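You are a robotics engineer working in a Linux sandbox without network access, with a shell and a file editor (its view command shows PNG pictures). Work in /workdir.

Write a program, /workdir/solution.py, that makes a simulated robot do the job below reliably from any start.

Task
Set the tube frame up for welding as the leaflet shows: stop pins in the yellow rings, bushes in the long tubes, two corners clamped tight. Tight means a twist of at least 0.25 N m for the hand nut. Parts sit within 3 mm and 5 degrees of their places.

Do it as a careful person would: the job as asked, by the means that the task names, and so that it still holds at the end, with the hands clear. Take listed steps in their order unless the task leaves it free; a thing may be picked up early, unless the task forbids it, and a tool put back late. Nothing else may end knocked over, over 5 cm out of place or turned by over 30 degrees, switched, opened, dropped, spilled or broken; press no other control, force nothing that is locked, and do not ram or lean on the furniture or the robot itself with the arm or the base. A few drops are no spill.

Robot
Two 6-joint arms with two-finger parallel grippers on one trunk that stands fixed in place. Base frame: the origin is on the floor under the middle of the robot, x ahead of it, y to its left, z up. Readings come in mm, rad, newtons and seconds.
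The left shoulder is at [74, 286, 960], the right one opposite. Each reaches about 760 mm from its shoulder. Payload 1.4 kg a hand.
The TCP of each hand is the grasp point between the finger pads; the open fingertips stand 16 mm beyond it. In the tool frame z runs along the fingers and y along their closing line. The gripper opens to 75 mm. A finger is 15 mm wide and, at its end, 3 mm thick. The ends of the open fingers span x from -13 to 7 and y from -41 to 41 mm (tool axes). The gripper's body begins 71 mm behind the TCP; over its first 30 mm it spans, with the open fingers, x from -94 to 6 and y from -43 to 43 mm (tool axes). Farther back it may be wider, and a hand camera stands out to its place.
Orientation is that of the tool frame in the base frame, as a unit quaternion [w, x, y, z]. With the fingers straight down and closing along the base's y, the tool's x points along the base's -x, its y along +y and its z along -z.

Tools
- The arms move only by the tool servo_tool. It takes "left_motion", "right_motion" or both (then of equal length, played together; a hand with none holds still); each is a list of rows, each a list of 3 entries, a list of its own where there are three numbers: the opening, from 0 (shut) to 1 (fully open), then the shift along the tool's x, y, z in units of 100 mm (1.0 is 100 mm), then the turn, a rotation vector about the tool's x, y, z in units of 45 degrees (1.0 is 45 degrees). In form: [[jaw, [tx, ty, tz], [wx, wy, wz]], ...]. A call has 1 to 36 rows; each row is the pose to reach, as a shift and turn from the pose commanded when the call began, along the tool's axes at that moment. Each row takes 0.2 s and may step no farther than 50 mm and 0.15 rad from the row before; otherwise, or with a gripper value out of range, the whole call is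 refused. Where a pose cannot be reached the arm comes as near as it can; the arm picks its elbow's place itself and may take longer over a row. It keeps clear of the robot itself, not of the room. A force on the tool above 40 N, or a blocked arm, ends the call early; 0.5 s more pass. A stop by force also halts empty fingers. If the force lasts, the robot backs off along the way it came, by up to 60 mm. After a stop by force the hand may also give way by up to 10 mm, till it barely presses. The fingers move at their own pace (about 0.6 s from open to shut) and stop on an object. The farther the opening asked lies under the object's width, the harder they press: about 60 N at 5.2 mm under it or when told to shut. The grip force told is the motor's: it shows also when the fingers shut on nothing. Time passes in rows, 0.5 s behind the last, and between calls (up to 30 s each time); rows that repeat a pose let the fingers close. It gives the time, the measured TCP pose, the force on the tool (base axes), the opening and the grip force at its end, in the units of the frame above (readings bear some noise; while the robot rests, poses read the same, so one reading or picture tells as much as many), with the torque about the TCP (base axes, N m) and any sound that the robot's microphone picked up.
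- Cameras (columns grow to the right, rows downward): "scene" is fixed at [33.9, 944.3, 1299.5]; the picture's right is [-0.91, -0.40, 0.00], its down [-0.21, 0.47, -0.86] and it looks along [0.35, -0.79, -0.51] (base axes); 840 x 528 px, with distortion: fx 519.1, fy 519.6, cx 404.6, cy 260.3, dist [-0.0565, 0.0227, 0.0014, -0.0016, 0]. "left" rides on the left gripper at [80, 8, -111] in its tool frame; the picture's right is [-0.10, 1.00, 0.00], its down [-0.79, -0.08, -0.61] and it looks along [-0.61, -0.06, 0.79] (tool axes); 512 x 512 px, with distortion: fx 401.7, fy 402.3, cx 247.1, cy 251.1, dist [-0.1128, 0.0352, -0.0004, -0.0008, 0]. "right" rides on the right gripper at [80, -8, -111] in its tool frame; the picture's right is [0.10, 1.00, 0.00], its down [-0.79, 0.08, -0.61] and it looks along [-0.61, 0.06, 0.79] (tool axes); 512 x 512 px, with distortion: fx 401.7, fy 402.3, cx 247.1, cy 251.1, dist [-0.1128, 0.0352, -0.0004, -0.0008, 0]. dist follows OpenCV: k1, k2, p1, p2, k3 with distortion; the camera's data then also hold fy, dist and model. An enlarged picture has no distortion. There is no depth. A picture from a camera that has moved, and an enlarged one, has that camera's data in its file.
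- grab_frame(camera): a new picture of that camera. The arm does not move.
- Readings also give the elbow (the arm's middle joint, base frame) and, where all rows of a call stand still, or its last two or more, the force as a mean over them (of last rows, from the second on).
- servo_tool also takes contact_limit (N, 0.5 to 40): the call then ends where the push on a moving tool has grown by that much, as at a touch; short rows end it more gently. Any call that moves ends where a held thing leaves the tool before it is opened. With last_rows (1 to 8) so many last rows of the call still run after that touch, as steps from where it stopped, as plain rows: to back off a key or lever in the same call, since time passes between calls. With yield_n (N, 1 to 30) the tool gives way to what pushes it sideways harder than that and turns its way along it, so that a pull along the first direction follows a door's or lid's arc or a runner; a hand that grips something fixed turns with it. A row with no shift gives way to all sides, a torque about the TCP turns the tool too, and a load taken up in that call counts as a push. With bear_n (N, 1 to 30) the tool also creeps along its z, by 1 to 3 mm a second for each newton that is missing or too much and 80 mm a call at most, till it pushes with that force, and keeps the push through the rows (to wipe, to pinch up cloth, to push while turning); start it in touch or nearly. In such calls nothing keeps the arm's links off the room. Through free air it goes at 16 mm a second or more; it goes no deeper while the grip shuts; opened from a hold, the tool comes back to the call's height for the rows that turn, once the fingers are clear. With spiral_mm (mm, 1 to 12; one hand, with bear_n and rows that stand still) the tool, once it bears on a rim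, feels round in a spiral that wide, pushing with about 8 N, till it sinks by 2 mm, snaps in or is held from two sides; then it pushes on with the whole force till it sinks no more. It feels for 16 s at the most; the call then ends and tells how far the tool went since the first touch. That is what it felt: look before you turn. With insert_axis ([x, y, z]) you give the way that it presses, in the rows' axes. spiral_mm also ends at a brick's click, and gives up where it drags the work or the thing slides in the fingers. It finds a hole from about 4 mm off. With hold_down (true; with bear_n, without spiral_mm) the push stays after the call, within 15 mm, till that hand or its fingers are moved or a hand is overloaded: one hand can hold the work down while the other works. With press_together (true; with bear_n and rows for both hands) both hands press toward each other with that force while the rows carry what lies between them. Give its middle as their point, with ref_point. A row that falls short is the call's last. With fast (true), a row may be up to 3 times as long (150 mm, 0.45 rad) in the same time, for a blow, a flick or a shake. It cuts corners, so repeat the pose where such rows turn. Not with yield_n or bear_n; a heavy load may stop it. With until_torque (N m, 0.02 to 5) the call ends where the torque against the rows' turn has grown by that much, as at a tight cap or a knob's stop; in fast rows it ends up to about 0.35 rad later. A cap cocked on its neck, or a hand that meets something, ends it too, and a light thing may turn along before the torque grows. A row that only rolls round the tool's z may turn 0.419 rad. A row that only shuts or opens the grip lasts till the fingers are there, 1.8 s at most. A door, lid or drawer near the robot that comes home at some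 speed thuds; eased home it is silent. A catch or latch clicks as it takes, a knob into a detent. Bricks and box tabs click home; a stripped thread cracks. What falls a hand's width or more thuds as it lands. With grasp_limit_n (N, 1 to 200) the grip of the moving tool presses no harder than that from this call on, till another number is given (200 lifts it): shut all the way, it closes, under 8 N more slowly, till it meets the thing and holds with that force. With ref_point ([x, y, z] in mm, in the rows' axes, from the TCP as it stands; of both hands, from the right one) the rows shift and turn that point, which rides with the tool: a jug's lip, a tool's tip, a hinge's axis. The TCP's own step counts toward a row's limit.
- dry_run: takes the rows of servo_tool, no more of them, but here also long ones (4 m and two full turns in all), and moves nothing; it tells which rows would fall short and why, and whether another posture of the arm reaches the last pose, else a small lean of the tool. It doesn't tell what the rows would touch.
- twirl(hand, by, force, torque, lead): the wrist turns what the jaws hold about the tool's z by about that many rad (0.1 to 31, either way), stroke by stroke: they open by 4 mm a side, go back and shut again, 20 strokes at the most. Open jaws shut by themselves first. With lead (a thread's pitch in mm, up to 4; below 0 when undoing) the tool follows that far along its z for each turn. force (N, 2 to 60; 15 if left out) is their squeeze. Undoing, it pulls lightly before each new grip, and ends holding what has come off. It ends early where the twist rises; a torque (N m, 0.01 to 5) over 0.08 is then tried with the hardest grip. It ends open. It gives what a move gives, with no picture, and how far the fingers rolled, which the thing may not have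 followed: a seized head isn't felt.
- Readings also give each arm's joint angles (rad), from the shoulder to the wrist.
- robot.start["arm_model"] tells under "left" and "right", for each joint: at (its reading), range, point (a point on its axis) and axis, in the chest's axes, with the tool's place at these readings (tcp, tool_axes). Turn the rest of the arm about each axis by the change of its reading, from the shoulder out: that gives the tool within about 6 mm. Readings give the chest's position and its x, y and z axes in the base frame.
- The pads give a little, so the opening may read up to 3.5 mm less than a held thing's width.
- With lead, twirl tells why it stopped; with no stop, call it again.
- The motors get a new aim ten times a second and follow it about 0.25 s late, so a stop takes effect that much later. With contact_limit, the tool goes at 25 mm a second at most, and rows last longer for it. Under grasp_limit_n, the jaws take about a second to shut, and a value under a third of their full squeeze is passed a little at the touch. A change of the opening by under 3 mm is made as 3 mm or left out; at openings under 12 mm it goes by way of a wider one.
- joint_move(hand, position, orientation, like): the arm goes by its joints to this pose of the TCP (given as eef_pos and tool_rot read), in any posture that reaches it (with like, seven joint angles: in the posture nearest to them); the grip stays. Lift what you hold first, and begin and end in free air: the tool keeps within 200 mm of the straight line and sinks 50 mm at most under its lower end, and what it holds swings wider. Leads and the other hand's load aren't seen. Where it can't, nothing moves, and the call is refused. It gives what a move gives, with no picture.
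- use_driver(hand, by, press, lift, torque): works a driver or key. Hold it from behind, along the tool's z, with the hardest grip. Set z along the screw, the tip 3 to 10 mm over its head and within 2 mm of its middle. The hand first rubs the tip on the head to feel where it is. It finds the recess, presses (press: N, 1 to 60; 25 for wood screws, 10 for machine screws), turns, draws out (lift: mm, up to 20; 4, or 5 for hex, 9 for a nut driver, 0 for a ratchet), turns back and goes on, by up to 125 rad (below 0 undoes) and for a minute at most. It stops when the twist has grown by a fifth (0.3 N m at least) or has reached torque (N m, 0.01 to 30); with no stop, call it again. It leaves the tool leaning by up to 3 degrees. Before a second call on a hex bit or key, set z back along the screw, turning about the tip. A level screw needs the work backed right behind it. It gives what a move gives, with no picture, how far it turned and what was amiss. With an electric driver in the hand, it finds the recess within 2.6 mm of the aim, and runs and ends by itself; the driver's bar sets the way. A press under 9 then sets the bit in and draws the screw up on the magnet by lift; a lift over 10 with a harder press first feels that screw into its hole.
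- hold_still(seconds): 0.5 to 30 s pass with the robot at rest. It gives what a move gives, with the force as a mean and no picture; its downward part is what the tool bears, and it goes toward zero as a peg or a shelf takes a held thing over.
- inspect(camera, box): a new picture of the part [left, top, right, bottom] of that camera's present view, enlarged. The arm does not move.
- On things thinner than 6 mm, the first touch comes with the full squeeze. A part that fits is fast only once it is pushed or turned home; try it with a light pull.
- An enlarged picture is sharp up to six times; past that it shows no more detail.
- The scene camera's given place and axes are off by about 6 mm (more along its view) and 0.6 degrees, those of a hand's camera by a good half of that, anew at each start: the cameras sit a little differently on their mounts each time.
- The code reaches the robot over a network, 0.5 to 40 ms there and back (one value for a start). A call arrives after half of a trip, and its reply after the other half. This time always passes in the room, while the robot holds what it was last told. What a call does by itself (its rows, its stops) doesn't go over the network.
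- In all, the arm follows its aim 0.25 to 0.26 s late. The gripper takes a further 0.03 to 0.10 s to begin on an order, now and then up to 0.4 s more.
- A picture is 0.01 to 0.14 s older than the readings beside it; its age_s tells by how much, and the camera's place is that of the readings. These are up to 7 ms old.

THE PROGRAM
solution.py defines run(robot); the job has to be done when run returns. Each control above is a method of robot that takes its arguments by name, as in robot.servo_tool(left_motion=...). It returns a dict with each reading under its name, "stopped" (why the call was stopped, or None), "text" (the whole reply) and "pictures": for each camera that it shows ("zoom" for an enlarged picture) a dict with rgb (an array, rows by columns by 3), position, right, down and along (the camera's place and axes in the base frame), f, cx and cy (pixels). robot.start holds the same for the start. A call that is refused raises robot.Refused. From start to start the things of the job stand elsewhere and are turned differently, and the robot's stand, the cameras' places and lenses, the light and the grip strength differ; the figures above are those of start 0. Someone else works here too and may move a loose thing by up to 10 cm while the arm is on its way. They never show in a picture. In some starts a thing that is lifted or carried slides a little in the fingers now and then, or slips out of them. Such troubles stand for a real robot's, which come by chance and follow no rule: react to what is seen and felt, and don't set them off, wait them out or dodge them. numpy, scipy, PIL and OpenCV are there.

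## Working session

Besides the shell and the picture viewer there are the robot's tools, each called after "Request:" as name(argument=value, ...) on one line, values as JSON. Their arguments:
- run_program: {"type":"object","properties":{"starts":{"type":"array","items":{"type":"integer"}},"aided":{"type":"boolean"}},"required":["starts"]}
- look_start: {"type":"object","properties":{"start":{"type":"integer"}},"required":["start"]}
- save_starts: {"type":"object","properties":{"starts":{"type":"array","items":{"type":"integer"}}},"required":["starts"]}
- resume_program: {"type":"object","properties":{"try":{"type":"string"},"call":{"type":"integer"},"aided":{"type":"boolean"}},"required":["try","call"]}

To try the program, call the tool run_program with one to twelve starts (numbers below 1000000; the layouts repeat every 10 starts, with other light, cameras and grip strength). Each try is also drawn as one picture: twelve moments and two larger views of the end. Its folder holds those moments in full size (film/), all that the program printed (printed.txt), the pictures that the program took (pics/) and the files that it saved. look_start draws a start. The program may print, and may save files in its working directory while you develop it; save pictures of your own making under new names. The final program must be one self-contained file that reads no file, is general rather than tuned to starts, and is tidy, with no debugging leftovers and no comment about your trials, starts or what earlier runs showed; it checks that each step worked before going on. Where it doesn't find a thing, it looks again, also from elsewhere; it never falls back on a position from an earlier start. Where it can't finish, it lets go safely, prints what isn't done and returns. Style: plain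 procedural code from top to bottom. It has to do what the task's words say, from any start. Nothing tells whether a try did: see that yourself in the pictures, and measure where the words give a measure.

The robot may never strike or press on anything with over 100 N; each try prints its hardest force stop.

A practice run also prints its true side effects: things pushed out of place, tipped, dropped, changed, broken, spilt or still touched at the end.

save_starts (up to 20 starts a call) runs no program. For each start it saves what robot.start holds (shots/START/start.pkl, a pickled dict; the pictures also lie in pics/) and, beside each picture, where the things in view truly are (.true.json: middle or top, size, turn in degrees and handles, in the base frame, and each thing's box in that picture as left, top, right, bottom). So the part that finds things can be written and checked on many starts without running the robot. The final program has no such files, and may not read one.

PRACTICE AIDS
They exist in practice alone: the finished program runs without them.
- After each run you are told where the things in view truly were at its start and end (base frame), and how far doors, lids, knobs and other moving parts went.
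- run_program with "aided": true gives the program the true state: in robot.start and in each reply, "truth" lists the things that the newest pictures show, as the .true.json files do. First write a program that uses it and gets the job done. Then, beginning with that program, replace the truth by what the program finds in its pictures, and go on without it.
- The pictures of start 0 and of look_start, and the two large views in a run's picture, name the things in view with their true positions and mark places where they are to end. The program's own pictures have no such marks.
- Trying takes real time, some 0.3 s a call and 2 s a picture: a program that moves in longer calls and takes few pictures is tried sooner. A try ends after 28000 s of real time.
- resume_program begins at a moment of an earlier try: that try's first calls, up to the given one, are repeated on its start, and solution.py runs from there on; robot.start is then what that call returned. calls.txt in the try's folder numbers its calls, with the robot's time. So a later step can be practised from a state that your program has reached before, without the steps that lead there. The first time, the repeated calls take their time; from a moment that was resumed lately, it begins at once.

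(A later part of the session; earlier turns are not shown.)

Request:
run_program(starts=[60,61,62,63,64,65,66,67,68,69])

```text
start 60: the program ran to its end; ended at 1913 s after 1084 calls; force stops 0; side effects: none; picture: runs/023_start60/film.png
truly, at the start (base frame, mm): stop pin middle [313.0, -107.0, 760.0], turned 51.0 degrees; stop pin middle [700.0, -170.0, 760.0], turned -135.0 degrees; stop pin middle [505.0, -374.0, 760.0], turned 91.0 degrees; stop pin middle [496.0, -248.0, 760.0], turned -127.0 degrees; stop pin middle [686.0, -276.0, 760.0], turned -146.0 degrees; stop pin middle [398.0, -315.0, 760.0], turned 119.0 degrees; stop pin middle [555.0, -397.0, 752.0], turned -180.0 degrees; stop pin middle [667.0, -241.0, 752.0], turned 90.0 degrees; long tube middle [477.0, 293.0, 752.0], turned 0.0 degrees; long tube middle [587.0, 356.0, 752.0], turned 5.0 degrees; short tube middle [377.0, 566.0, 752.0], turned -14.0 degrees; short tube middle [575.0, 445.0, 752.0], turned -11.0 degrees; bronze bush middle [625.0, -454.0, 759.0], turned 106.0 degrees; clamp bar middle [490.0, -158.0, 747.0], turned -106.0 degrees; thick washer middle [740.0, -374.0, 744.0], turned -96.0 degrees; bronze bush middle [642.0, -334.0, 751.0], turned 84.0 degrees
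truly, at the end (base frame, mm): stop pin middle [380.0, 0.0, 775.0], turned -79.0 degrees; stop pin middle [380.0, 200.0, 775.0], turned -130.0 degrees; stop pin middle [430.0, -50.0, 775.0], turned -27.0 degrees; stop pin middle [580.0, 0.0, 775.0], turned -46.0 degrees; stop pin middle [530.0, -50.0, 775.0], turned 49.0 degrees; long tube middle [555.0, 100.0, 786.0], turned 90.0 degrees; long tube middle [404.0, 99.0, 786.0], turned -90.0 degrees; short tube middle [480.0, 225.0, 786.0], turned 180.0 degrees; short tube middle [480.0, -25.0, 786.0], turned 0.0 degrees; bronze bush middle [404.0, 99.0, 794.0], turned 116.0 degrees; clamp bar middle [531.0, 0.0, 806.0], turned -135.0 degrees; thick washer middle [430.0, 200.0, 817.0], turned -36.0 degrees; bronze bush middle [555.0, 100.0, 794.0], turned 96.0 degrees; clamp bar middle [429.0, 200.0, 806.0], turned 45.0 degrees; thick washer middle [530.0, 1.0, 817.0], turned 2.0 degrees; hand nut middle [430.0, 200.0, 837.0], turned 76.0 degrees

start 61: the program ran to its end; ended at 1573 s after 870 calls; force stops 0; side effects: none; picture: runs/023_start61/film.png
truly, at the start (base frame, mm): stop pin middle [541.0, -132.0, 760.0], turned -175.0 degrees; stop pin middle [216.0, -325.0, 760.0], turned -23.0 degrees; stop pin middle [246.0, -605.0, 760.0], turned -60.0 degrees; stop pin middle [360.0, -516.0, 760.0], turned 117.0 degrees; stop pin middle [393.0, -661.0, 760.0], turned -72.0 degrees; stop pin middle [545.0, -694.0, 760.0], turned -104.0 degrees; stop pin middle [310.0, -542.0, 760.0], turned -137.0 degrees; stop pin middle [397.0, -530.0, 752.0], turned 111.0 degrees; long tube middle [414.0, 91.0, 752.0], turned 180.0 degrees; long tube middle [380.0, 20.0, 752.0], turned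 -5.0 degrees; short tube middle [440.0, 313.0, 752.0], turned -137.0 degrees; short tube middle [500.0, 167.0, 752.0], turned -21.0 degrees; bronze bush middle [597.0, -565.0, 759.0], turned -21.0 degrees; clamp bar middle [435.0, -753.0, 747.0], turned -110.0 degrees; thick washer middle [337.0, -719.0, 744.0], turned -161.0 degrees; bronze bush middle [301.0, -397.0, 759.0], turned -28.0 degrees
truly, at the end (base frame, mm): stop pin middle [480.0, -100.0, 775.0], turned 6.0 degrees; stop pin middle [280.0, -100.0, 775.0], turned -53.0 degrees; stop pin middle [280.0, -300.0, 775.0], turned 80.0 degrees; stop pin middle [331.0, -350.0, 775.0], turned -172.0 degrees; stop pin middle [480.0, -300.0, 775.0], turned -2.0 degrees; stop pin middle [430.0, -50.0, 775.0], turned -64.0 degrees; stop pin middle [430.0, -350.0, 775.0], turned 2.0 degrees; stop pin middle [330.0, -50.0, 775.0], turned -93.0 degrees; long tube middle [456.0, -201.0, 786.0], turned 90.0 degrees; long tube middle [305.0, -199.0, 786.0], turned -90.0 degrees; short tube middle [379.0, -74.0, 786.0], turned -180.0 degrees; short tube middle [381.0, -325.0, 786.0], turned 0.0 degrees; bronze bush middle [456.0, -201.0, 794.0], turned -2.0 degrees; clamp bar middle [330.0, -99.0, 806.0], turned -134.0 degrees; thick washer middle [330.0, -100.0, 817.0], turned 44.0 degrees; bronze bush middle [305.0, -199.0, 794.0], turned 52.0 degrees

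start 62: the program ran to its end; ended at 2127 s after 1232 calls; force stops 0; side effects: none; picture: runs/023_start62/film.png
truly, at the start (base frame, mm): stop pin middle [509.0, -140.0, 760.0], turned 172.0 degrees; stop pin middle [340.0, -217.0, 760.0], turned 169.0 degrees; stop pin middle [490.0, -321.0, 760.0], turned -172.0 degrees; stop pin middle [441.0, -304.0, 760.0], turned 7.0 degrees; stop pin middle [481.0, -388.0, 760.0], turned 37.0 degrees; stop pin middle [700.0, -324.0, 760.0], turned 19.0 degrees; stop pin middle [782.0, -404.0, 752.0], turned -12.0 degrees; stop pin middle [464.0, -218.0, 760.0], turned 141.0 degrees; long tube middle [589.0, 331.0, 752.0], turned 179.0 degrees; long tube middle [506.0, 276.0, 752.0], turned -5.0 degrees; short tube middle [658.0, 474.0, 752.0], turned -177.0 degrees; short tube middle [431.0, 433.0, 752.0], turned 34.0 degrees; bronze bush middle [537.0, -367.0, 759.0], turned 8.0 degrees; clamp bar middle [571.0, -502.0, 747.0], turned -80.0 degrees; thick washer middle [473.0, -446.0, 744.0], turned 20.0 degrees; bronze bush middle [520.0, -275.0, 759.0], turned -34.0 degrees
truly, at the end (base frame, mm): stop pin middle [580.0, 201.0, 775.0], turned -39.0 degrees; stop pin middle [430.0, -50.0, 775.0], turned 79.0 degrees; stop pin middle [430.0, 150.0, 775.0], turned 8.0 degrees; stop pin middle [630.0, -50.0, 775.0], turned 137.0 degrees; stop pin middle [480.0, 200.0, 775.0], turned 59.0 degrees; stop pin middle [630.0, 150.0, 775.0], turned 144.0 degrees; stop pin middle [480.0, -100.0, 775.0], turned 31.0 degrees; long tube middle [605.0, 52.0, 786.0], turned 90.0 degrees; long tube middle [455.0, 51.0, 786.0], turned -90.0 degrees; short tube middle [530.0, 175.0, 786.0], turned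 -179.0 degrees; short tube middle [530.0, -75.0, 786.0], turned 0.0 degrees; bronze bush middle [454.0, 51.0, 794.0], turned 127.0 degrees; clamp bar middle [480.0, 150.0, 806.0], turned 44.0 degrees; thick washer middle [580.0, -50.0, 817.0], turned -25.0 degrees; bronze bush middle [605.0, 52.0, 794.0], turned 30.0 degrees; clamp bar middle [581.0, -50.0, 806.0], turned 45.0 degrees

start 63: the program ran to its end; ended at 1890 s after 1054 calls; force stops 0; side effects: none; picture: runs/023_start63/film.png
truly, at the start (base frame, mm): stop pin middle [448.0, -357.0, 760.0], turned -162.0 degrees; stop pin middle [510.0, -303.0, 760.0], turned -128.0 degrees; stop pin middle [674.0, 5.0, 752.0], turned -41.0 degrees; stop pin middle [652.0, -94.0, 760.0], turned -24.0 degrees; stop pin middle [311.0, -222.0, 760.0], turned 37.0 degrees; stop pin middle [534.0, -395.0, 752.0], turned 87.0 degrees; stop pin middle [697.0, -362.0, 760.0], turned 70.0 degrees; stop pin middle [359.0, -209.0, 760.0], turned 72.0 degrees; long tube middle [459.0, 391.0, 752.0], turned -179.0 degrees; long tube middle [526.0, 315.0, 752.0], turned 2.0 degrees; short tube middle [551.0, 597.0, 752.0], turned -61.0 degrees; short tube middle [367.0, 445.0, 752.0], turned 0.0 degrees; bronze bush middle [754.0, -277.0, 759.0], turned 136.0 degrees; clamp bar middle [714.0, -190.0, 747.0], turned -99.0 degrees; thick washer middle [642.0, -39.0, 744.0], turned 34.0 degrees; bronze bush middle [697.0, -414.0, 759.0], turned 98.0 degrees
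truly, at the end (base frame, mm): stop pin middle [380.0, 200.0, 775.0], turned -2.0 degrees; stop pin middle [530.0, 250.0, 775.0], turned -101.0 degrees; stop pin middle [380.0, 0.0, 775.0], turned -83.0 degrees; stop pin middle [580.0, 200.0, 775.0], turned -107.0 degrees; stop pin middle [430.0, 250.0, 775.0], turned 129.0 degrees; stop pin middle [430.0, -50.0, 775.0], turned -49.0 degrees; long tube middle [556.0, 100.0, 786.0], turned 90.0 degrees; long tube middle [404.0, 99.0, 786.0], turned -90.0 degrees; short tube middle [482.0, 225.0, 786.0], turned -180.0 degrees; short tube middle [480.0, -26.0, 786.0], turned 0.0 degrees; bronze bush middle [556.0, 101.0, 794.0], turned 166.0 degrees; clamp bar middle [429.0, 200.0, 806.0], turned -134.0 degrees; thick washer middle [530.0, 1.0, 817.0], turned 62.0 degrees; bronze bush middle [404.0, 100.0, 794.0], turned 107.0 degrees; clamp bar middle [530.0, 1.0, 806.0], turned 45.0 degrees; hand nut middle [430.0, 200.0, 837.0], turned 75.0 degrees

start 64: the program ran to its end; ended at 1909 s after 1129 calls; force stops 0; side effects: none; picture: runs/023_start64/film.png
truly, at the start (base frame, mm): stop pin middle [331.0, -110.0, 760.0], turned 149.0 degrees; stop pin middle [457.0, -152.0, 760.0], turned -166.0 degrees; stop pin middle [731.0, -215.0, 760.0], turned 78.0 degrees; stop pin middle [502.0, -226.0, 760.0], turned 99.0 degrees; stop pin middle [381.0, -185.0, 760.0], turned 133.0 degrees; stop pin middle [392.0, -317.0, 760.0], turned 66.0 degrees; stop pin middle [725.0, -298.0, 760.0], turned 126.0 degrees; stop pin middle [741.0, -395.0, 760.0], turned -59.0 degrees; long tube middle [522.0, 345.0, 752.0], turned -178.0 degrees; long tube middle [492.0, 292.0, 752.0], turned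 -3.0 degrees; short tube middle [617.0, 530.0, 752.0], turned 142.0 degrees; short tube middle [569.0, 428.0, 752.0], turned 177.0 degrees; bronze bush middle [501.0, -319.0, 759.0], turned -170.0 degrees; clamp bar middle [593.0, -466.0, 747.0], turned 178.0 degrees; thick washer middle [357.0, -303.0, 744.0], turned -52.0 degrees; bronze bush middle [475.0, -391.0, 759.0], turned 107.0 degrees
truly, at the end (base frame, mm): stop pin middle [430.0, -49.0, 775.0], turned -142.0 degrees; stop pin middle [480.0, -100.0, 775.0], turned -80.0 degrees; stop pin middle [580.0, 200.0, 775.0], turned 88.0 degrees; stop pin middle [430.0, 150.0, 775.0], turned -176.0 degrees; stop pin middle [630.0, -50.0, 775.0], turned 155.0 degrees; stop pin middle [480.0, 201.0, 775.0], turned 146.0 degrees; stop pin middle [630.0, 151.0, 775.0], turned -99.0 degrees; long tube middle [605.0, 49.0, 786.0], turned 90.0 degrees; long tube middle [455.0, 49.0, 786.0], turned -90.0 degrees; short tube middle [531.0, -75.0, 786.0], turned 0.0 degrees; short tube middle [531.0, 174.0, 786.0], turned 180.0 degrees; bronze bush middle [455.0, 49.0, 794.0], turned 130.0 degrees; clamp bar middle [480.0, 150.0, 806.0], turned -134.0 degrees; thick washer middle [480.0, 150.0, 817.0], turned 83.0 degrees; bronze bush middle [605.0, 49.0, 794.0], turned -122.0 degrees; clamp bar middle [579.0, -50.0, 806.0], turned -135.0 degrees

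start 65: the program ran to its end; ended at 616 s after 349 calls; force stops 0; side effects: none; picture: runs/023_start65/film.png
truly, at the start (base frame, mm): stop pin middle [449.0, -218.0, 760.0], turned -72.0 degrees; stop pin middle [333.0, -377.0, 760.0], turned -75.0 degrees; stop pin middle [345.0, -235.0, 760.0], turned -64.0 degrees; stop pin middle [633.0, -187.0, 760.0], turned 34.0 degrees; stop pin middle [499.0, -239.0, 771.0], turned -79.0 degrees; stop pin middle [493.0, -440.0, 760.0], turned 39.0 degrees; stop pin middle [446.0, -139.0, 760.0], turned 104.0 degrees; stop pin middle [281.0, -167.0, 760.0], turned 87.0 degrees; long tube middle [406.0, 398.0, 752.0], turned -178.0 degrees; long tube middle [406.0, 298.0, 752.0], turned -1.0 degrees; short tube middle [361.0, 624.0, 752.0], turned 68.0 degrees; short tube middle [325.0, 488.0, 752.0], turned 14.0 degrees; bronze bush middle [294.0, -294.0, 759.0], turned -103.0 degrees; clamp bar middle [270.0, -44.0, 747.0], turned 114.0 degrees; thick washer middle [408.0, -298.0, 744.0], turned -156.0 degrees; bronze bush middle [492.0, -101.0, 751.0], turned 151.0 degrees
truly, at the end (base frame, mm): stop pin middle [480.0, -50.0, 775.0], turned 38.0 degrees; stop pin middle [380.0, 250.0, 775.0], turned 104.0 degrees; stop pin middle [330.0, 200.0, 775.0], turned 15.0 degrees; stop pin middle [698.0, -184.0, 752.0], turned 91.0 degrees; stop pin middle [530.0, 0.0, 775.0], turned 1.0 degrees; stop pin middle [480.0, 250.0, 775.0], turned -51.0 degrees; stop pin middle [380.0, -50.0, 775.0], turned 104.0 degrees; stop pin middle [330.0, 0.0, 775.0], turned -43.0 degrees; long tube middle [406.0, 398.0, 752.0], turned -178.0 degrees; long tube middle [406.0, 298.0, 752.0], turned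 -1.0 degrees; short tube middle [361.0, 624.0, 752.0], turned 68.0 degrees; short tube middle [325.0, 488.0, 752.0], turned 14.0 degrees; bronze bush middle [294.0, -294.0, 759.0], turned -103.0 degrees; clamp bar middle [270.0, -44.0, 747.0], turned 114.0 degrees; thick washer middle [408.0, -298.0, 744.0], turned -156.0 degrees; bronze bush middle [492.0, -101.0, 751.0], turned 151.0 degrees
Not done: 1 of 8 of the kind pin are not set.
Not done: 2 of 2 of the kind long tube are not set.
Not done: 2 of 2 of the kind short tube are not set.
Not done: 2 of 2 of the kind bush are not set.
Not done: 2 of 2 of the kind bar are not set.
Not done: 2 of 2 of the kind washer are not set.
Not done: 2 of 2 of the kind nut are not set.

start 66: the program ran to its end; ended at 2143 s after 1119 calls; force stops 0; side effects: none; picture: runs/023_start66/film.png
truly, at the start (base frame, mm): stop pin middle [638.0, 63.0, 760.0], turned -24.0 degrees; stop pin middle [554.0, -98.0, 760.0], turned 65.0 degrees; stop pin middle [392.0, -213.0, 760.0], turned -82.0 degrees; stop pin middle [385.0, -296.0, 760.0], turned 139.0 degrees; stop pin middle [415.0, -132.0, 760.0], turned 97.0 degrees; stop pin middle [451.0, -288.0, 760.0], turned 95.0 degrees; stop pin middle [650.0, -195.0, 760.0], turned 143.0 degrees; stop pin middle [658.0, -419.0, 760.0], turned -109.0 degrees; long tube middle [519.0, 406.0, 752.0], turned 175.0 degrees; long tube middle [524.0, 317.0, 752.0], turned 2.0 degrees; short tube middle [524.0, 623.0, 752.0], turned 81.0 degrees; short tube middle [455.0, 478.0, 752.0], turned -5.0 degrees; bronze bush middle [540.0, -435.0, 759.0], turned 66.0 degrees; clamp bar middle [322.0, -9.0, 747.0], turned -88.0 degrees; thick washer middle [420.0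, -375.0, 744.0], turned 135.0 degrees; bronze bush middle [296.0, -100.0, 759.0], turned -104.0 degrees
truly, at the end (base frame, mm): stop pin middle [580.0, 201.0, 775.0], turned 155.0 degrees; stop pin middle [380.0, 200.0, 775.0], turned 35.0 degrees; stop pin middle [380.0, 0.0, 775.0], turned 9.0 degrees; stop pin middle [430.0, 251.0, 775.0], turned -141.0 degrees; stop pin middle [430.0, -50.0, 775.0], turned 167.0 degrees; stop pin middle [530.0, -50.0, 775.0], turned -155.0 degrees; stop pin middle [580.0, 0.0, 775.0], turned 154.0 degrees; stop pin middle [530.0, 251.0, 775.0], turned 51.0 degrees; long tube middle [556.0, 100.0, 786.0], turned 90.0 degrees; long tube middle [405.0, 99.0, 786.0], turned -90.0 degrees; short tube middle [481.0, 226.0, 786.0], turned 180.0 degrees; short tube middle [481.0, -25.0, 786.0], turned 0.0 degrees; bronze bush middle [556.0, 100.0, 794.0], turned 66.0 degrees; clamp bar middle [430.0, 200.0, 806.0], turned 45.0 degrees; thick washer middle [430.0, 201.0, 817.0], turned -170.0 degrees; bronze bush middle [405.0, 99.0, 794.0], turned 46.0 degrees

start 67: the program ran to its end; ended at 1839 s after 1483 calls; force stops 0; side effects: none; picture: runs/023_start67/film.png
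truly, at the start (base frame, mm): stop pin middle [247.0, -394.0, 760.0], turned -19.0 degrees; stop pin middle [356.0, -661.0, 760.0], turned -71.0 degrees; stop pin middle [534.0, -337.0, 760.0], turned 28.0 degrees; stop pin middle [514.0, -714.0, 760.0], turned -91.0 degrees; stop pin middle [562.0, -536.0, 760.0], turned 0.0 degrees; stop pin middle [292.0, -533.0, 760.0], turned 142.0 degrees; stop pin middle [459.0, -719.0, 760.0], turned -111.0 degrees; stop pin middle [291.0, -603.0, 760.0], turned 104.0 degrees; long tube middle [404.0, 310.0, 752.0], turned 176.0 degrees; long tube middle [401.0, 30.0, 752.0], turned 8.0 degrees; short tube middle [394.0, 229.0, 752.0], turned -172.0 degrees; short tube middle [522.0, 139.0, 752.0], turned -156.0 degrees; bronze bush middle [586.0, -475.0, 759.0], turned -78.0 degrees; clamp bar middle [397.0, -446.0, 747.0], turned 79.0 degrees; thick washer middle [651.0, -578.0, 744.0], turned -103.0 degrees; bronze bush middle [256.0, -474.0, 759.0], turned -100.0 degrees
truly, at the end (base frame, mm): stop pin middle [330.0, -350.0, 775.0], turned -89.0 degrees; stop pin middle [280.0, -100.0, 775.0], turned 15.0 degrees; stop pin middle [480.0, -300.0, 775.0], turned 58.0 degrees; stop pin middle [330.0, -50.0, 775.0], turned 50.0 degrees; stop pin middle [480.0, -100.0, 775.0], turned 31.0 degrees; stop pin middle [430.0, -350.0, 775.0], turned 93.0 degrees; stop pin middle [280.0, -300.0, 775.0], turned 86.0 degrees; long tube middle [304.0, -199.0, 786.0], turned -90.0 degrees; long tube middle [455.0, -127.0, 786.0], turned 90.0 degrees; short tube middle [396.0, 229.0, 752.0], turned -171.0 degrees; short tube middle [514.0, 94.0, 752.0], turned -156.0 degrees; bronze bush middle [586.0, -475.0, 759.0], turned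 -78.0 degrees; clamp bar middle [397.0, -446.0, 747.0], turned 79.0 degrees; thick washer middle [651.0, -578.0, 744.0], turned -103.0 degrees; bronze bush middle [256.0, -474.0, 759.0], turned -100.0 degrees; clamp bar middle [714.0, -538.0, 747.0], turned 79.0 degrees
Not done: 2 of 2 of the kind short tube are not set.
Not done: 2 of 2 of the kind bush are not set.
Not done: 2 of 2 of the kind bar are not set.
Not done: 2 of 2 of the kind washer are not set.
Not done: 2 of 2 of the kind nut are not set.

start 68: the program ran to its end; ended at 1904 s after 1119 calls; force stops 0; side effects: none; picture: runs/023_start68/film.png
truly, at the start (base frame, mm): stop pin middle [372.0, -256.0, 760.0], turned -11.0 degrees; stop pin middle [425.0, -102.0, 760.0], turned -160.0 degrees; stop pin middle [314.0, -175.0, 760.0], turned -16.0 degrees; stop pin middle [447.0, -381.0, 760.0], turned -17.0 degrees; stop pin middle [403.0, -302.0, 760.0], turned -80.0 degrees; stop pin middle [301.0, -341.0, 760.0], turned -153.0 degrees; stop pin middle [514.0, -281.0, 760.0], turned -29.0 degrees; stop pin middle [697.0, -244.0, 760.0], turned -164.0 degrees; long tube middle [599.0, 395.0, 752.0], turned -179.0 degrees; long tube middle [400.0, 322.0, 752.0], turned 172.0 degrees; short tube middle [547.0, 581.0, 752.0], turned -53.0 degrees; short tube middle [374.0, 471.0, 752.0], turned 0.0 degrees; bronze bush middle [753.0, -398.0, 759.0], turned -97.0 degrees; clamp bar middle [473.0, -197.0, 747.0], turned -87.0 degrees; thick washer middle [318.0, -386.0, 744.0], turned 25.0 degrees; bronze bush middle [428.0, -217.0, 759.0], turned 9.0 degrees
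truly, at the end (base frame, mm): stop pin middle [380.0, 200.0, 775.0], turned 109.0 degrees; stop pin middle [380.0, 0.0, 775.0], turned -65.0 degrees; stop pin middle [430.0, 250.0, 775.0], turned -126.0 degrees; stop pin middle [580.0, 0.0, 775.0], turned -79.0 degrees; stop pin middle [580.0, 200.0, 775.0], turned -53.0 degrees; stop pin middle [530.0, 250.0, 775.0], turned -173.0 degrees; long tube middle [404.0, 100.0, 786.0], turned -90.0 degrees; long tube middle [556.0, 100.0, 786.0], turned 90.0 degrees; short tube middle [481.0, 225.0, 786.0], turned 180.0 degrees; short tube middle [480.0, -25.0, 786.0], turned -1.0 degrees; bronze bush middle [556.0, 100.0, 794.0], turned -17.0 degrees; clamp bar middle [529.0, 0.0, 806.0], turned -135.0 degrees; thick washer middle [531.0, 0.0, 817.0], turned 0.0 degrees; bronze bush middle [404.0, 101.0, 794.0], turned 119.0 degrees; clamp bar middle [430.0, 200.0, 806.0], turned -135.0 degrees; thick washer middle [430.0, 200.0, 817.0], turned 29.0 degrees

start 69: the program ran to its end; ended at 2092 s after 1283 calls; force stops 0; side effects: none; picture: runs/023_start69/film.png
truly, at the start (base frame, mm): stop pin middle [520.0, -458.0, 760.0], turned 2.0 degrees; stop pin middle [496.0, -189.0, 760.0], turned 128.0 degrees; stop pin middle [489.0, -412.0, 760.0], turned 50.0 degrees; stop pin middle [472.0, -352.0, 760.0], turned 117.0 degrees; stop pin middle [342.0, -142.0, 760.0], turned -132.0 degrees; stop pin middle [595.0, -461.0, 760.0], turned -125.0 degrees; stop pin middle [615.0, -142.0, 760.0], turned 91.0 degrees; stop pin middle [536.0, -375.0, 752.0], turned 90.0 degrees; long tube middle [532.0, 359.0, 752.0], turned -5.0 degrees; long tube middle [544.0, 271.0, 752.0], turned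 -7.0 degrees; short tube middle [571.0, 510.0, 752.0], turned -76.0 degrees; short tube middle [398.0, 521.0, 752.0], turned 90.0 degrees; bronze bush middle [680.0, -78.0, 759.0], turned 126.0 degrees; clamp bar middle [756.0, -348.0, 747.0], turned 6.0 degrees; thick washer middle [371.0, -277.0, 744.0], turned -162.0 degrees; bronze bush middle [612.0, -511.0, 759.0], turned -166.0 degrees
truly, at the end (base frame, mm): stop pin middle [480.0, 200.0, 775.0], turned 121.0 degrees; stop pin middle [480.0, -100.0, 775.0], turned -142.0 degrees; stop pin middle [430.0, 150.0, 775.0], turned -147.0 degrees; stop pin middle [430.0, -50.0, 775.0], turned -63.0 degrees; stop pin middle [630.0, -50.0, 775.0], turned -169.0 degrees; stop pin middle [630.0, 150.0, 775.0], turned 20.0 degrees; stop pin middle [580.0, 201.0, 775.0], turned 93.0 degrees; long tube middle [605.0, 50.0, 786.0], turned 90.0 degrees; long tube middle [454.0, 50.0, 786.0], turned -90.0 degrees; short tube middle [531.0, 175.0, 786.0], turned -180.0 degrees; short tube middle [530.0, -75.0, 786.0], turned 0.0 degrees; bronze bush middle [605.0, 50.0, 794.0], turned 136.0 degrees; clamp bar middle [580.0, -49.0, 806.0], turned 45.0 degrees; thick washer middle [580.0, -49.0, 817.0], turned -56.0 degrees; bronze bush middle [454.0, 50.0, 794.0], turned -146.0 degrees; clamp bar middle [479.0, 150.0, 806.0], turned -135.0 degrees
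```

```bash
cd /workdir && cat v.sh && ls runs/023_start65 && grep -v checkpoint runs/023_start65/log.txt | cut -c1-220 | tail -70
```

```text
#!/bin/bash
# v.sh run start lo hi [exclude-regex]
awk -v lo=$3 -v hi=$4 '/^\[/{c=substr($1,2)+0; if(c>=lo&&c<=hi){$2="";$3="";print}}' /workdir/runs/$(printf %03d $1)_start$2/log.txt | grep -v -E "checkpoint|${5:-zzzz}" | sed 's/np.float64//; s/\([0-9]\.[0-9][0-9]\)[0-9]*/\1/g; s/[a-z]* joints allow a turn[^|]*//' | tr -s ' ' | cut -c1-${6:-140}
calls.txt
film
film.png
log.pkl
log.txt
pics
printed.txt
solution.py
state_0086.pkl
state_0105.pkl
state_0123.pkl
state_0142.pkl
state_0163.pkl
state_0185.pkl
state_0208.pkl
state_0227.pkl
state_0249.pkl
state_0262.pkl
state_0289.pkl
state_0316.pkl
state_0349.pkl
[196 340s 03:33] grip 1.03 1.03 [-0.6   0.02  0.95  0.05]
[197 342s 03:35]   trim [2.18 2.58 0.   0.  ] [ 0.12  0.37 -0.09 -0.93  0.14  0.17]
[198 343s 03:36]   trim [-0.53  2.88  0.08  0.  ] [ 0.2   0.36 -0.72 -0.45  0.11 -0.05]
[199 343s 03:38]   trim [0.03 1.55 0.   0.  ] [ 0.12  0.35 -0.73 -0.7  -0.33  0.06]
[200 344s 03:38]   trim [-0.2   1.23  0.    0.  ] [ 0.12  0.27 -0.6  -0.93 -0.5   0.07]
[201 345s 03:39]   trim [-0.27 -0.06  0.    0.  ] [ 0.08  0.32 -0.64 -0.68 -0.65  0.04]
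[202 346s 03:41]   dip [ 0.85 -0.73  3.44] [ 0.83 -1.43 -1.01  0.49  0.09  0.04] [ 0.14  0.64 -0.   -0.78 -0.46  0.06]
[203 348s 03:43]   pushed [ 2.6   0.06  9.99  0.08 -0.1  -0.04] [ 0.08  0.46  0.08 -0.69 -0.1   0.07]
[204 350s 03:46]   pushed [ 3.61  1.51  0.44 -0.09  0.03 -0.04] [-0.    0.66  0.17 -1.08 -0.12  0.03]
[207 353s 03:49]   settled [ 0.   -0.67 -0.07  0.   -0.13  0.  ] [0. 0. 0. 0. 0. 0.]
[208 353s 03:50] PUT pin 0.8 [ 0.  0. -0.] [-1.03  1.57 -0.54]
[208 353s 03:52] MOVE pin [  62.53 -539.63  -13.5 ] [-100. -150.] right 3.0 [9/0>9/0 gaps [8, 8]]
[211 363s 04:01] seen pin 0.99 [-0. -0. -0.] [ 0.45 -2.34 -0.98]
[212 365s 04:03]   trim [0.05 0.19 0.   0.  ] [-0.07  0.65  0.06 -0.26  0.61 -0.4 ]
[213 367s 04:04]   trim [-1.17 -0.13  0.   -0.  ] [-0.11  0.38  0.81 -0.65  0.63 -0.32]
[214 368s 04:05] closed 22.8 [ 0.11  0.82  0.22 -0.18 -0.93 -0.02]
[217 377s 04:17]   settled [ 0.    0.    0.69 -0.36 -0.25 -0.02] [ 0.01 -0.01  0.    0.01 -0.07 -0.04]
[218 377s 04:18] sight [-0.3  -0.22  0.11  0.04  0.04  0.09]
[218 377s 04:18] grip 1.01 1.01 [-0.33 -0.26 -0.25  0.06]
[219 379s 04:20]   trim [1.36 3.48 0.   0.  ] [ 0.16  0.29  0.05 -0.19  0.28  0.22]
[220 380s 04:21]   trim [1.38 0.89 0.   0.  ] [-0.    0.19 -0.27 -0.08 -0.3   0.2 ]
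[221 380s 04:22]   trim [ 0.21 -0.73  0.    0.  ] [-0.    0.21 -0.26 -0.05 -0.19  0.21]
[222 381s 04:23]   trim [-0.31  0.38  0.    0.  ] [ 0.07  0.19 -0.27 -0.1   0.15  0.24]
[223 382s 04:25]   dip [1.9  1.14 4.51] [ 1.91 -1.29 -6.43  0.55  0.01  0.24] [ 0.15  0.57 -0.27  0.69 -0.06  0.21]
[224 384s 04:27]   pushed [ 1.64 -0.18 -1.13  0.51 -0.14  0.03] [ 0.03  0.48  0.2  -0.41 -0.14  0.21]
[227 387s 04:32] sight [-0.2  -0.36 -0.17  0.07 -0.01  0.03]
[227 387s 04:32] PUT pin 0.86 [-0. -0. -0.] [ 0.49 -0.   -0.51]
[227 387s 04:32] MOVE pin [-100.  -150.     1.5] [ 50. 150.] left 0.3 [9/0>9/0 gaps [8, 8]]
[231 400s 04:43] seen pin 0.93 [-0.  0.  0.] [ 0.68 -0.34 -0.19]
[232 401s 04:44]   trim [0.64 0.64 0.   0.  ] [-0.09  0.72  0.46 -0.5   0.56 -0.52]
[233 403s 04:45]   trim [-0.44 -0.26  0.    0.  ] [-0.18  0.79  0.25 -0.24  0.54 -0.43]
[234 404s 04:47] closed 22.7 [ 0.72 -0.2  -0.32 -0.32 -0.22  0.03]
[236 407s 04:50]   settled [ 0.   -0.15 -0.5   0.22  0.12  0.  ] [ 0.   -0.01  0.03 -0.1  -0.02 -0.01]
[239 415s 05:00] sight [ 0.14 -0.22 -0.51  0.13 -0.02  0.07]
[239 415s 05:00] grip 0.83 0.97 [-0.83 -0.1   0.42 -0.12]
[240 417s 05:01]   trim [ 0.92 -1.07 -1.08  0.  ] [ 0.07  0.23  0.26 -0.37 -0.51 -0.63]
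[241 418s 05:02]   trim [ 0.91  0.05 -0.05  0.  ] [ 0.14  0.2   0.27 -0.48  0.16 -0.5 ]
[242 418s 05:03]   trim [0.69 0.31 0.   0.  ] [ 0.14  0.19 -0.18 -0.07  0.07 -0.46]
[243 419s 05:03]   trim [ 0.44 -0.41  0.    0.  ] [ 0.06  0.13 -0.15 -0.33 -0.01 -0.48]
[244 421s 05:05]   dip [1.61 0.61 5.51] [ 0.43 -0.1  -3.53 -0.    0.19 -0.14] [ 0.14  0.78 -0.16  0.25  0.07 -0.22]
[245 422s 05:07]   pushed [ 1.52  0.63  8.21  0.11  0.16 -0.45] [ 0.03  0.26  0.58 -0.87 -0.05 -0.1 ]
[246 424s 05:08]   pushed [ 1.11  0.91 -0.16  0.11  0.16 -0.34] [ 0.02  0.46  0.13 -0.68 -0.05 -0.22]
[249 427s 05:13] sight [ 0.44 -0.43 -0.86  0.02 -0.02  0.08]
[249 427s 05:13] PUT pin 0.82 [ 0.  0. -0.] [ 0.6   0.25 -0.63]
[249 427s 05:14] MOVE pin [ 202.88 -286.82  -13.5 ] [   0. -100.] right 4.1 [30/0>29/0 gaps [8, 8]]
[252 435s 05:21] seen pin 0.0 [-0.  0. -0.] [5.16 8.82 2.62]
[252 435s 05:21] MISHAP a pin is not where it should be
[255 439s 05:24]   settled [ 0.    0.   -0.97  0.35  0.    0.  ] [ 0.    0.05 -0.07  0.02  0.   -0.  ]
[259 447s 05:31]   settled [ 0.    0.    0.15 -0.73  0.   -0.06] [-0.01  0.02  0.01  0.   -0.03  0.03]
[262 449s 05:36] REVIEWED 3 {'pin': 0} [('pin', np.float64(0.92), array([ 268., -283.,  -22.]), array([1.  , 0.03, 0.  ]))]
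[262 449s 05:37] SEARCH pin [array([ 268.42, -282.68,  -22.  ])]
[273 475s 06:05] sight [ 0.01  0.22  0.11 -0.07 -0.04 -0.11]
[280 489s 06:19] sight [ 0.01  0.2  -0.11 -0.03 -0.07 -0.05]
[284 494s 06:25] sight [ 0.17  0.6   0.22 -0.05 -0.01 -0.05]
[286 497s 06:28]   settled [-0.06 -0.16  0.51 -0.04 -0.12  0.  ] [ 0.01 -0.01  0.    0.01 -0.01  0.  ]
[287 497s 06:29] sight [-0.2  -0.02 -0.48  0.05 -0.05 -0.07]
[289 500s 06:32] sight [ 0.15 -0.22 -0.13  0.04  0.01  0.02]
[289 500s 06:36] SEARCH pin [array([ 268.36, -283.63,  -22.  ])]
[296 517s 06:54] sight [ 0.18 -0.04  0.12  0.    0.03  0.03]
[298 522s 06:59] sight [ 0.43  0.08  0.1  -0.02  0.06  0.07]
[302 529s 07:06] sight [ 0.15 -0.07 -0.13 -0.08  0.05  0.1 ]
[307 540s 07:16]   settled [ 0.    0.16 -0.62  0.03 -0.24  0.  ] [ 0.04  0.13 -0.31  0.03 -0.01  0.01]
[316 552s 07:29] sight [-0.13  0.27 -0.06 -0.01 -0.04  0.01]
[316 552s 07:31] SEARCH pin [array([ 268.54, -285.04,  -22.  ])]
[326 570s 07:48]   settled [ 0.15  0.31 -0.45  0.57  0.    0.  ] [ 0.   -0.01 -0.    0.    0.   -0.  ]
[329 575s 07:53] sight [-0.01  0.35  0.16 -0.03  0.02 -0.02]
[332 582s 07:59] sight [ 0.01 -0.11 -0.17  0.06  0.01  0.05]
[345 606s 08:22] sight [-0.18  0.04  0.1   0.04 -0.01 -0.12]
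[348 614s 08:28]   settled [ 0.    0.17 -0.19  0.    0.   -0.5 ] [ 0.02 -0.02 -0.01 -0.02 -0.05  0.  ]
[349 616s 08:29] memory 319 cpu 56.83 real 776.33
```

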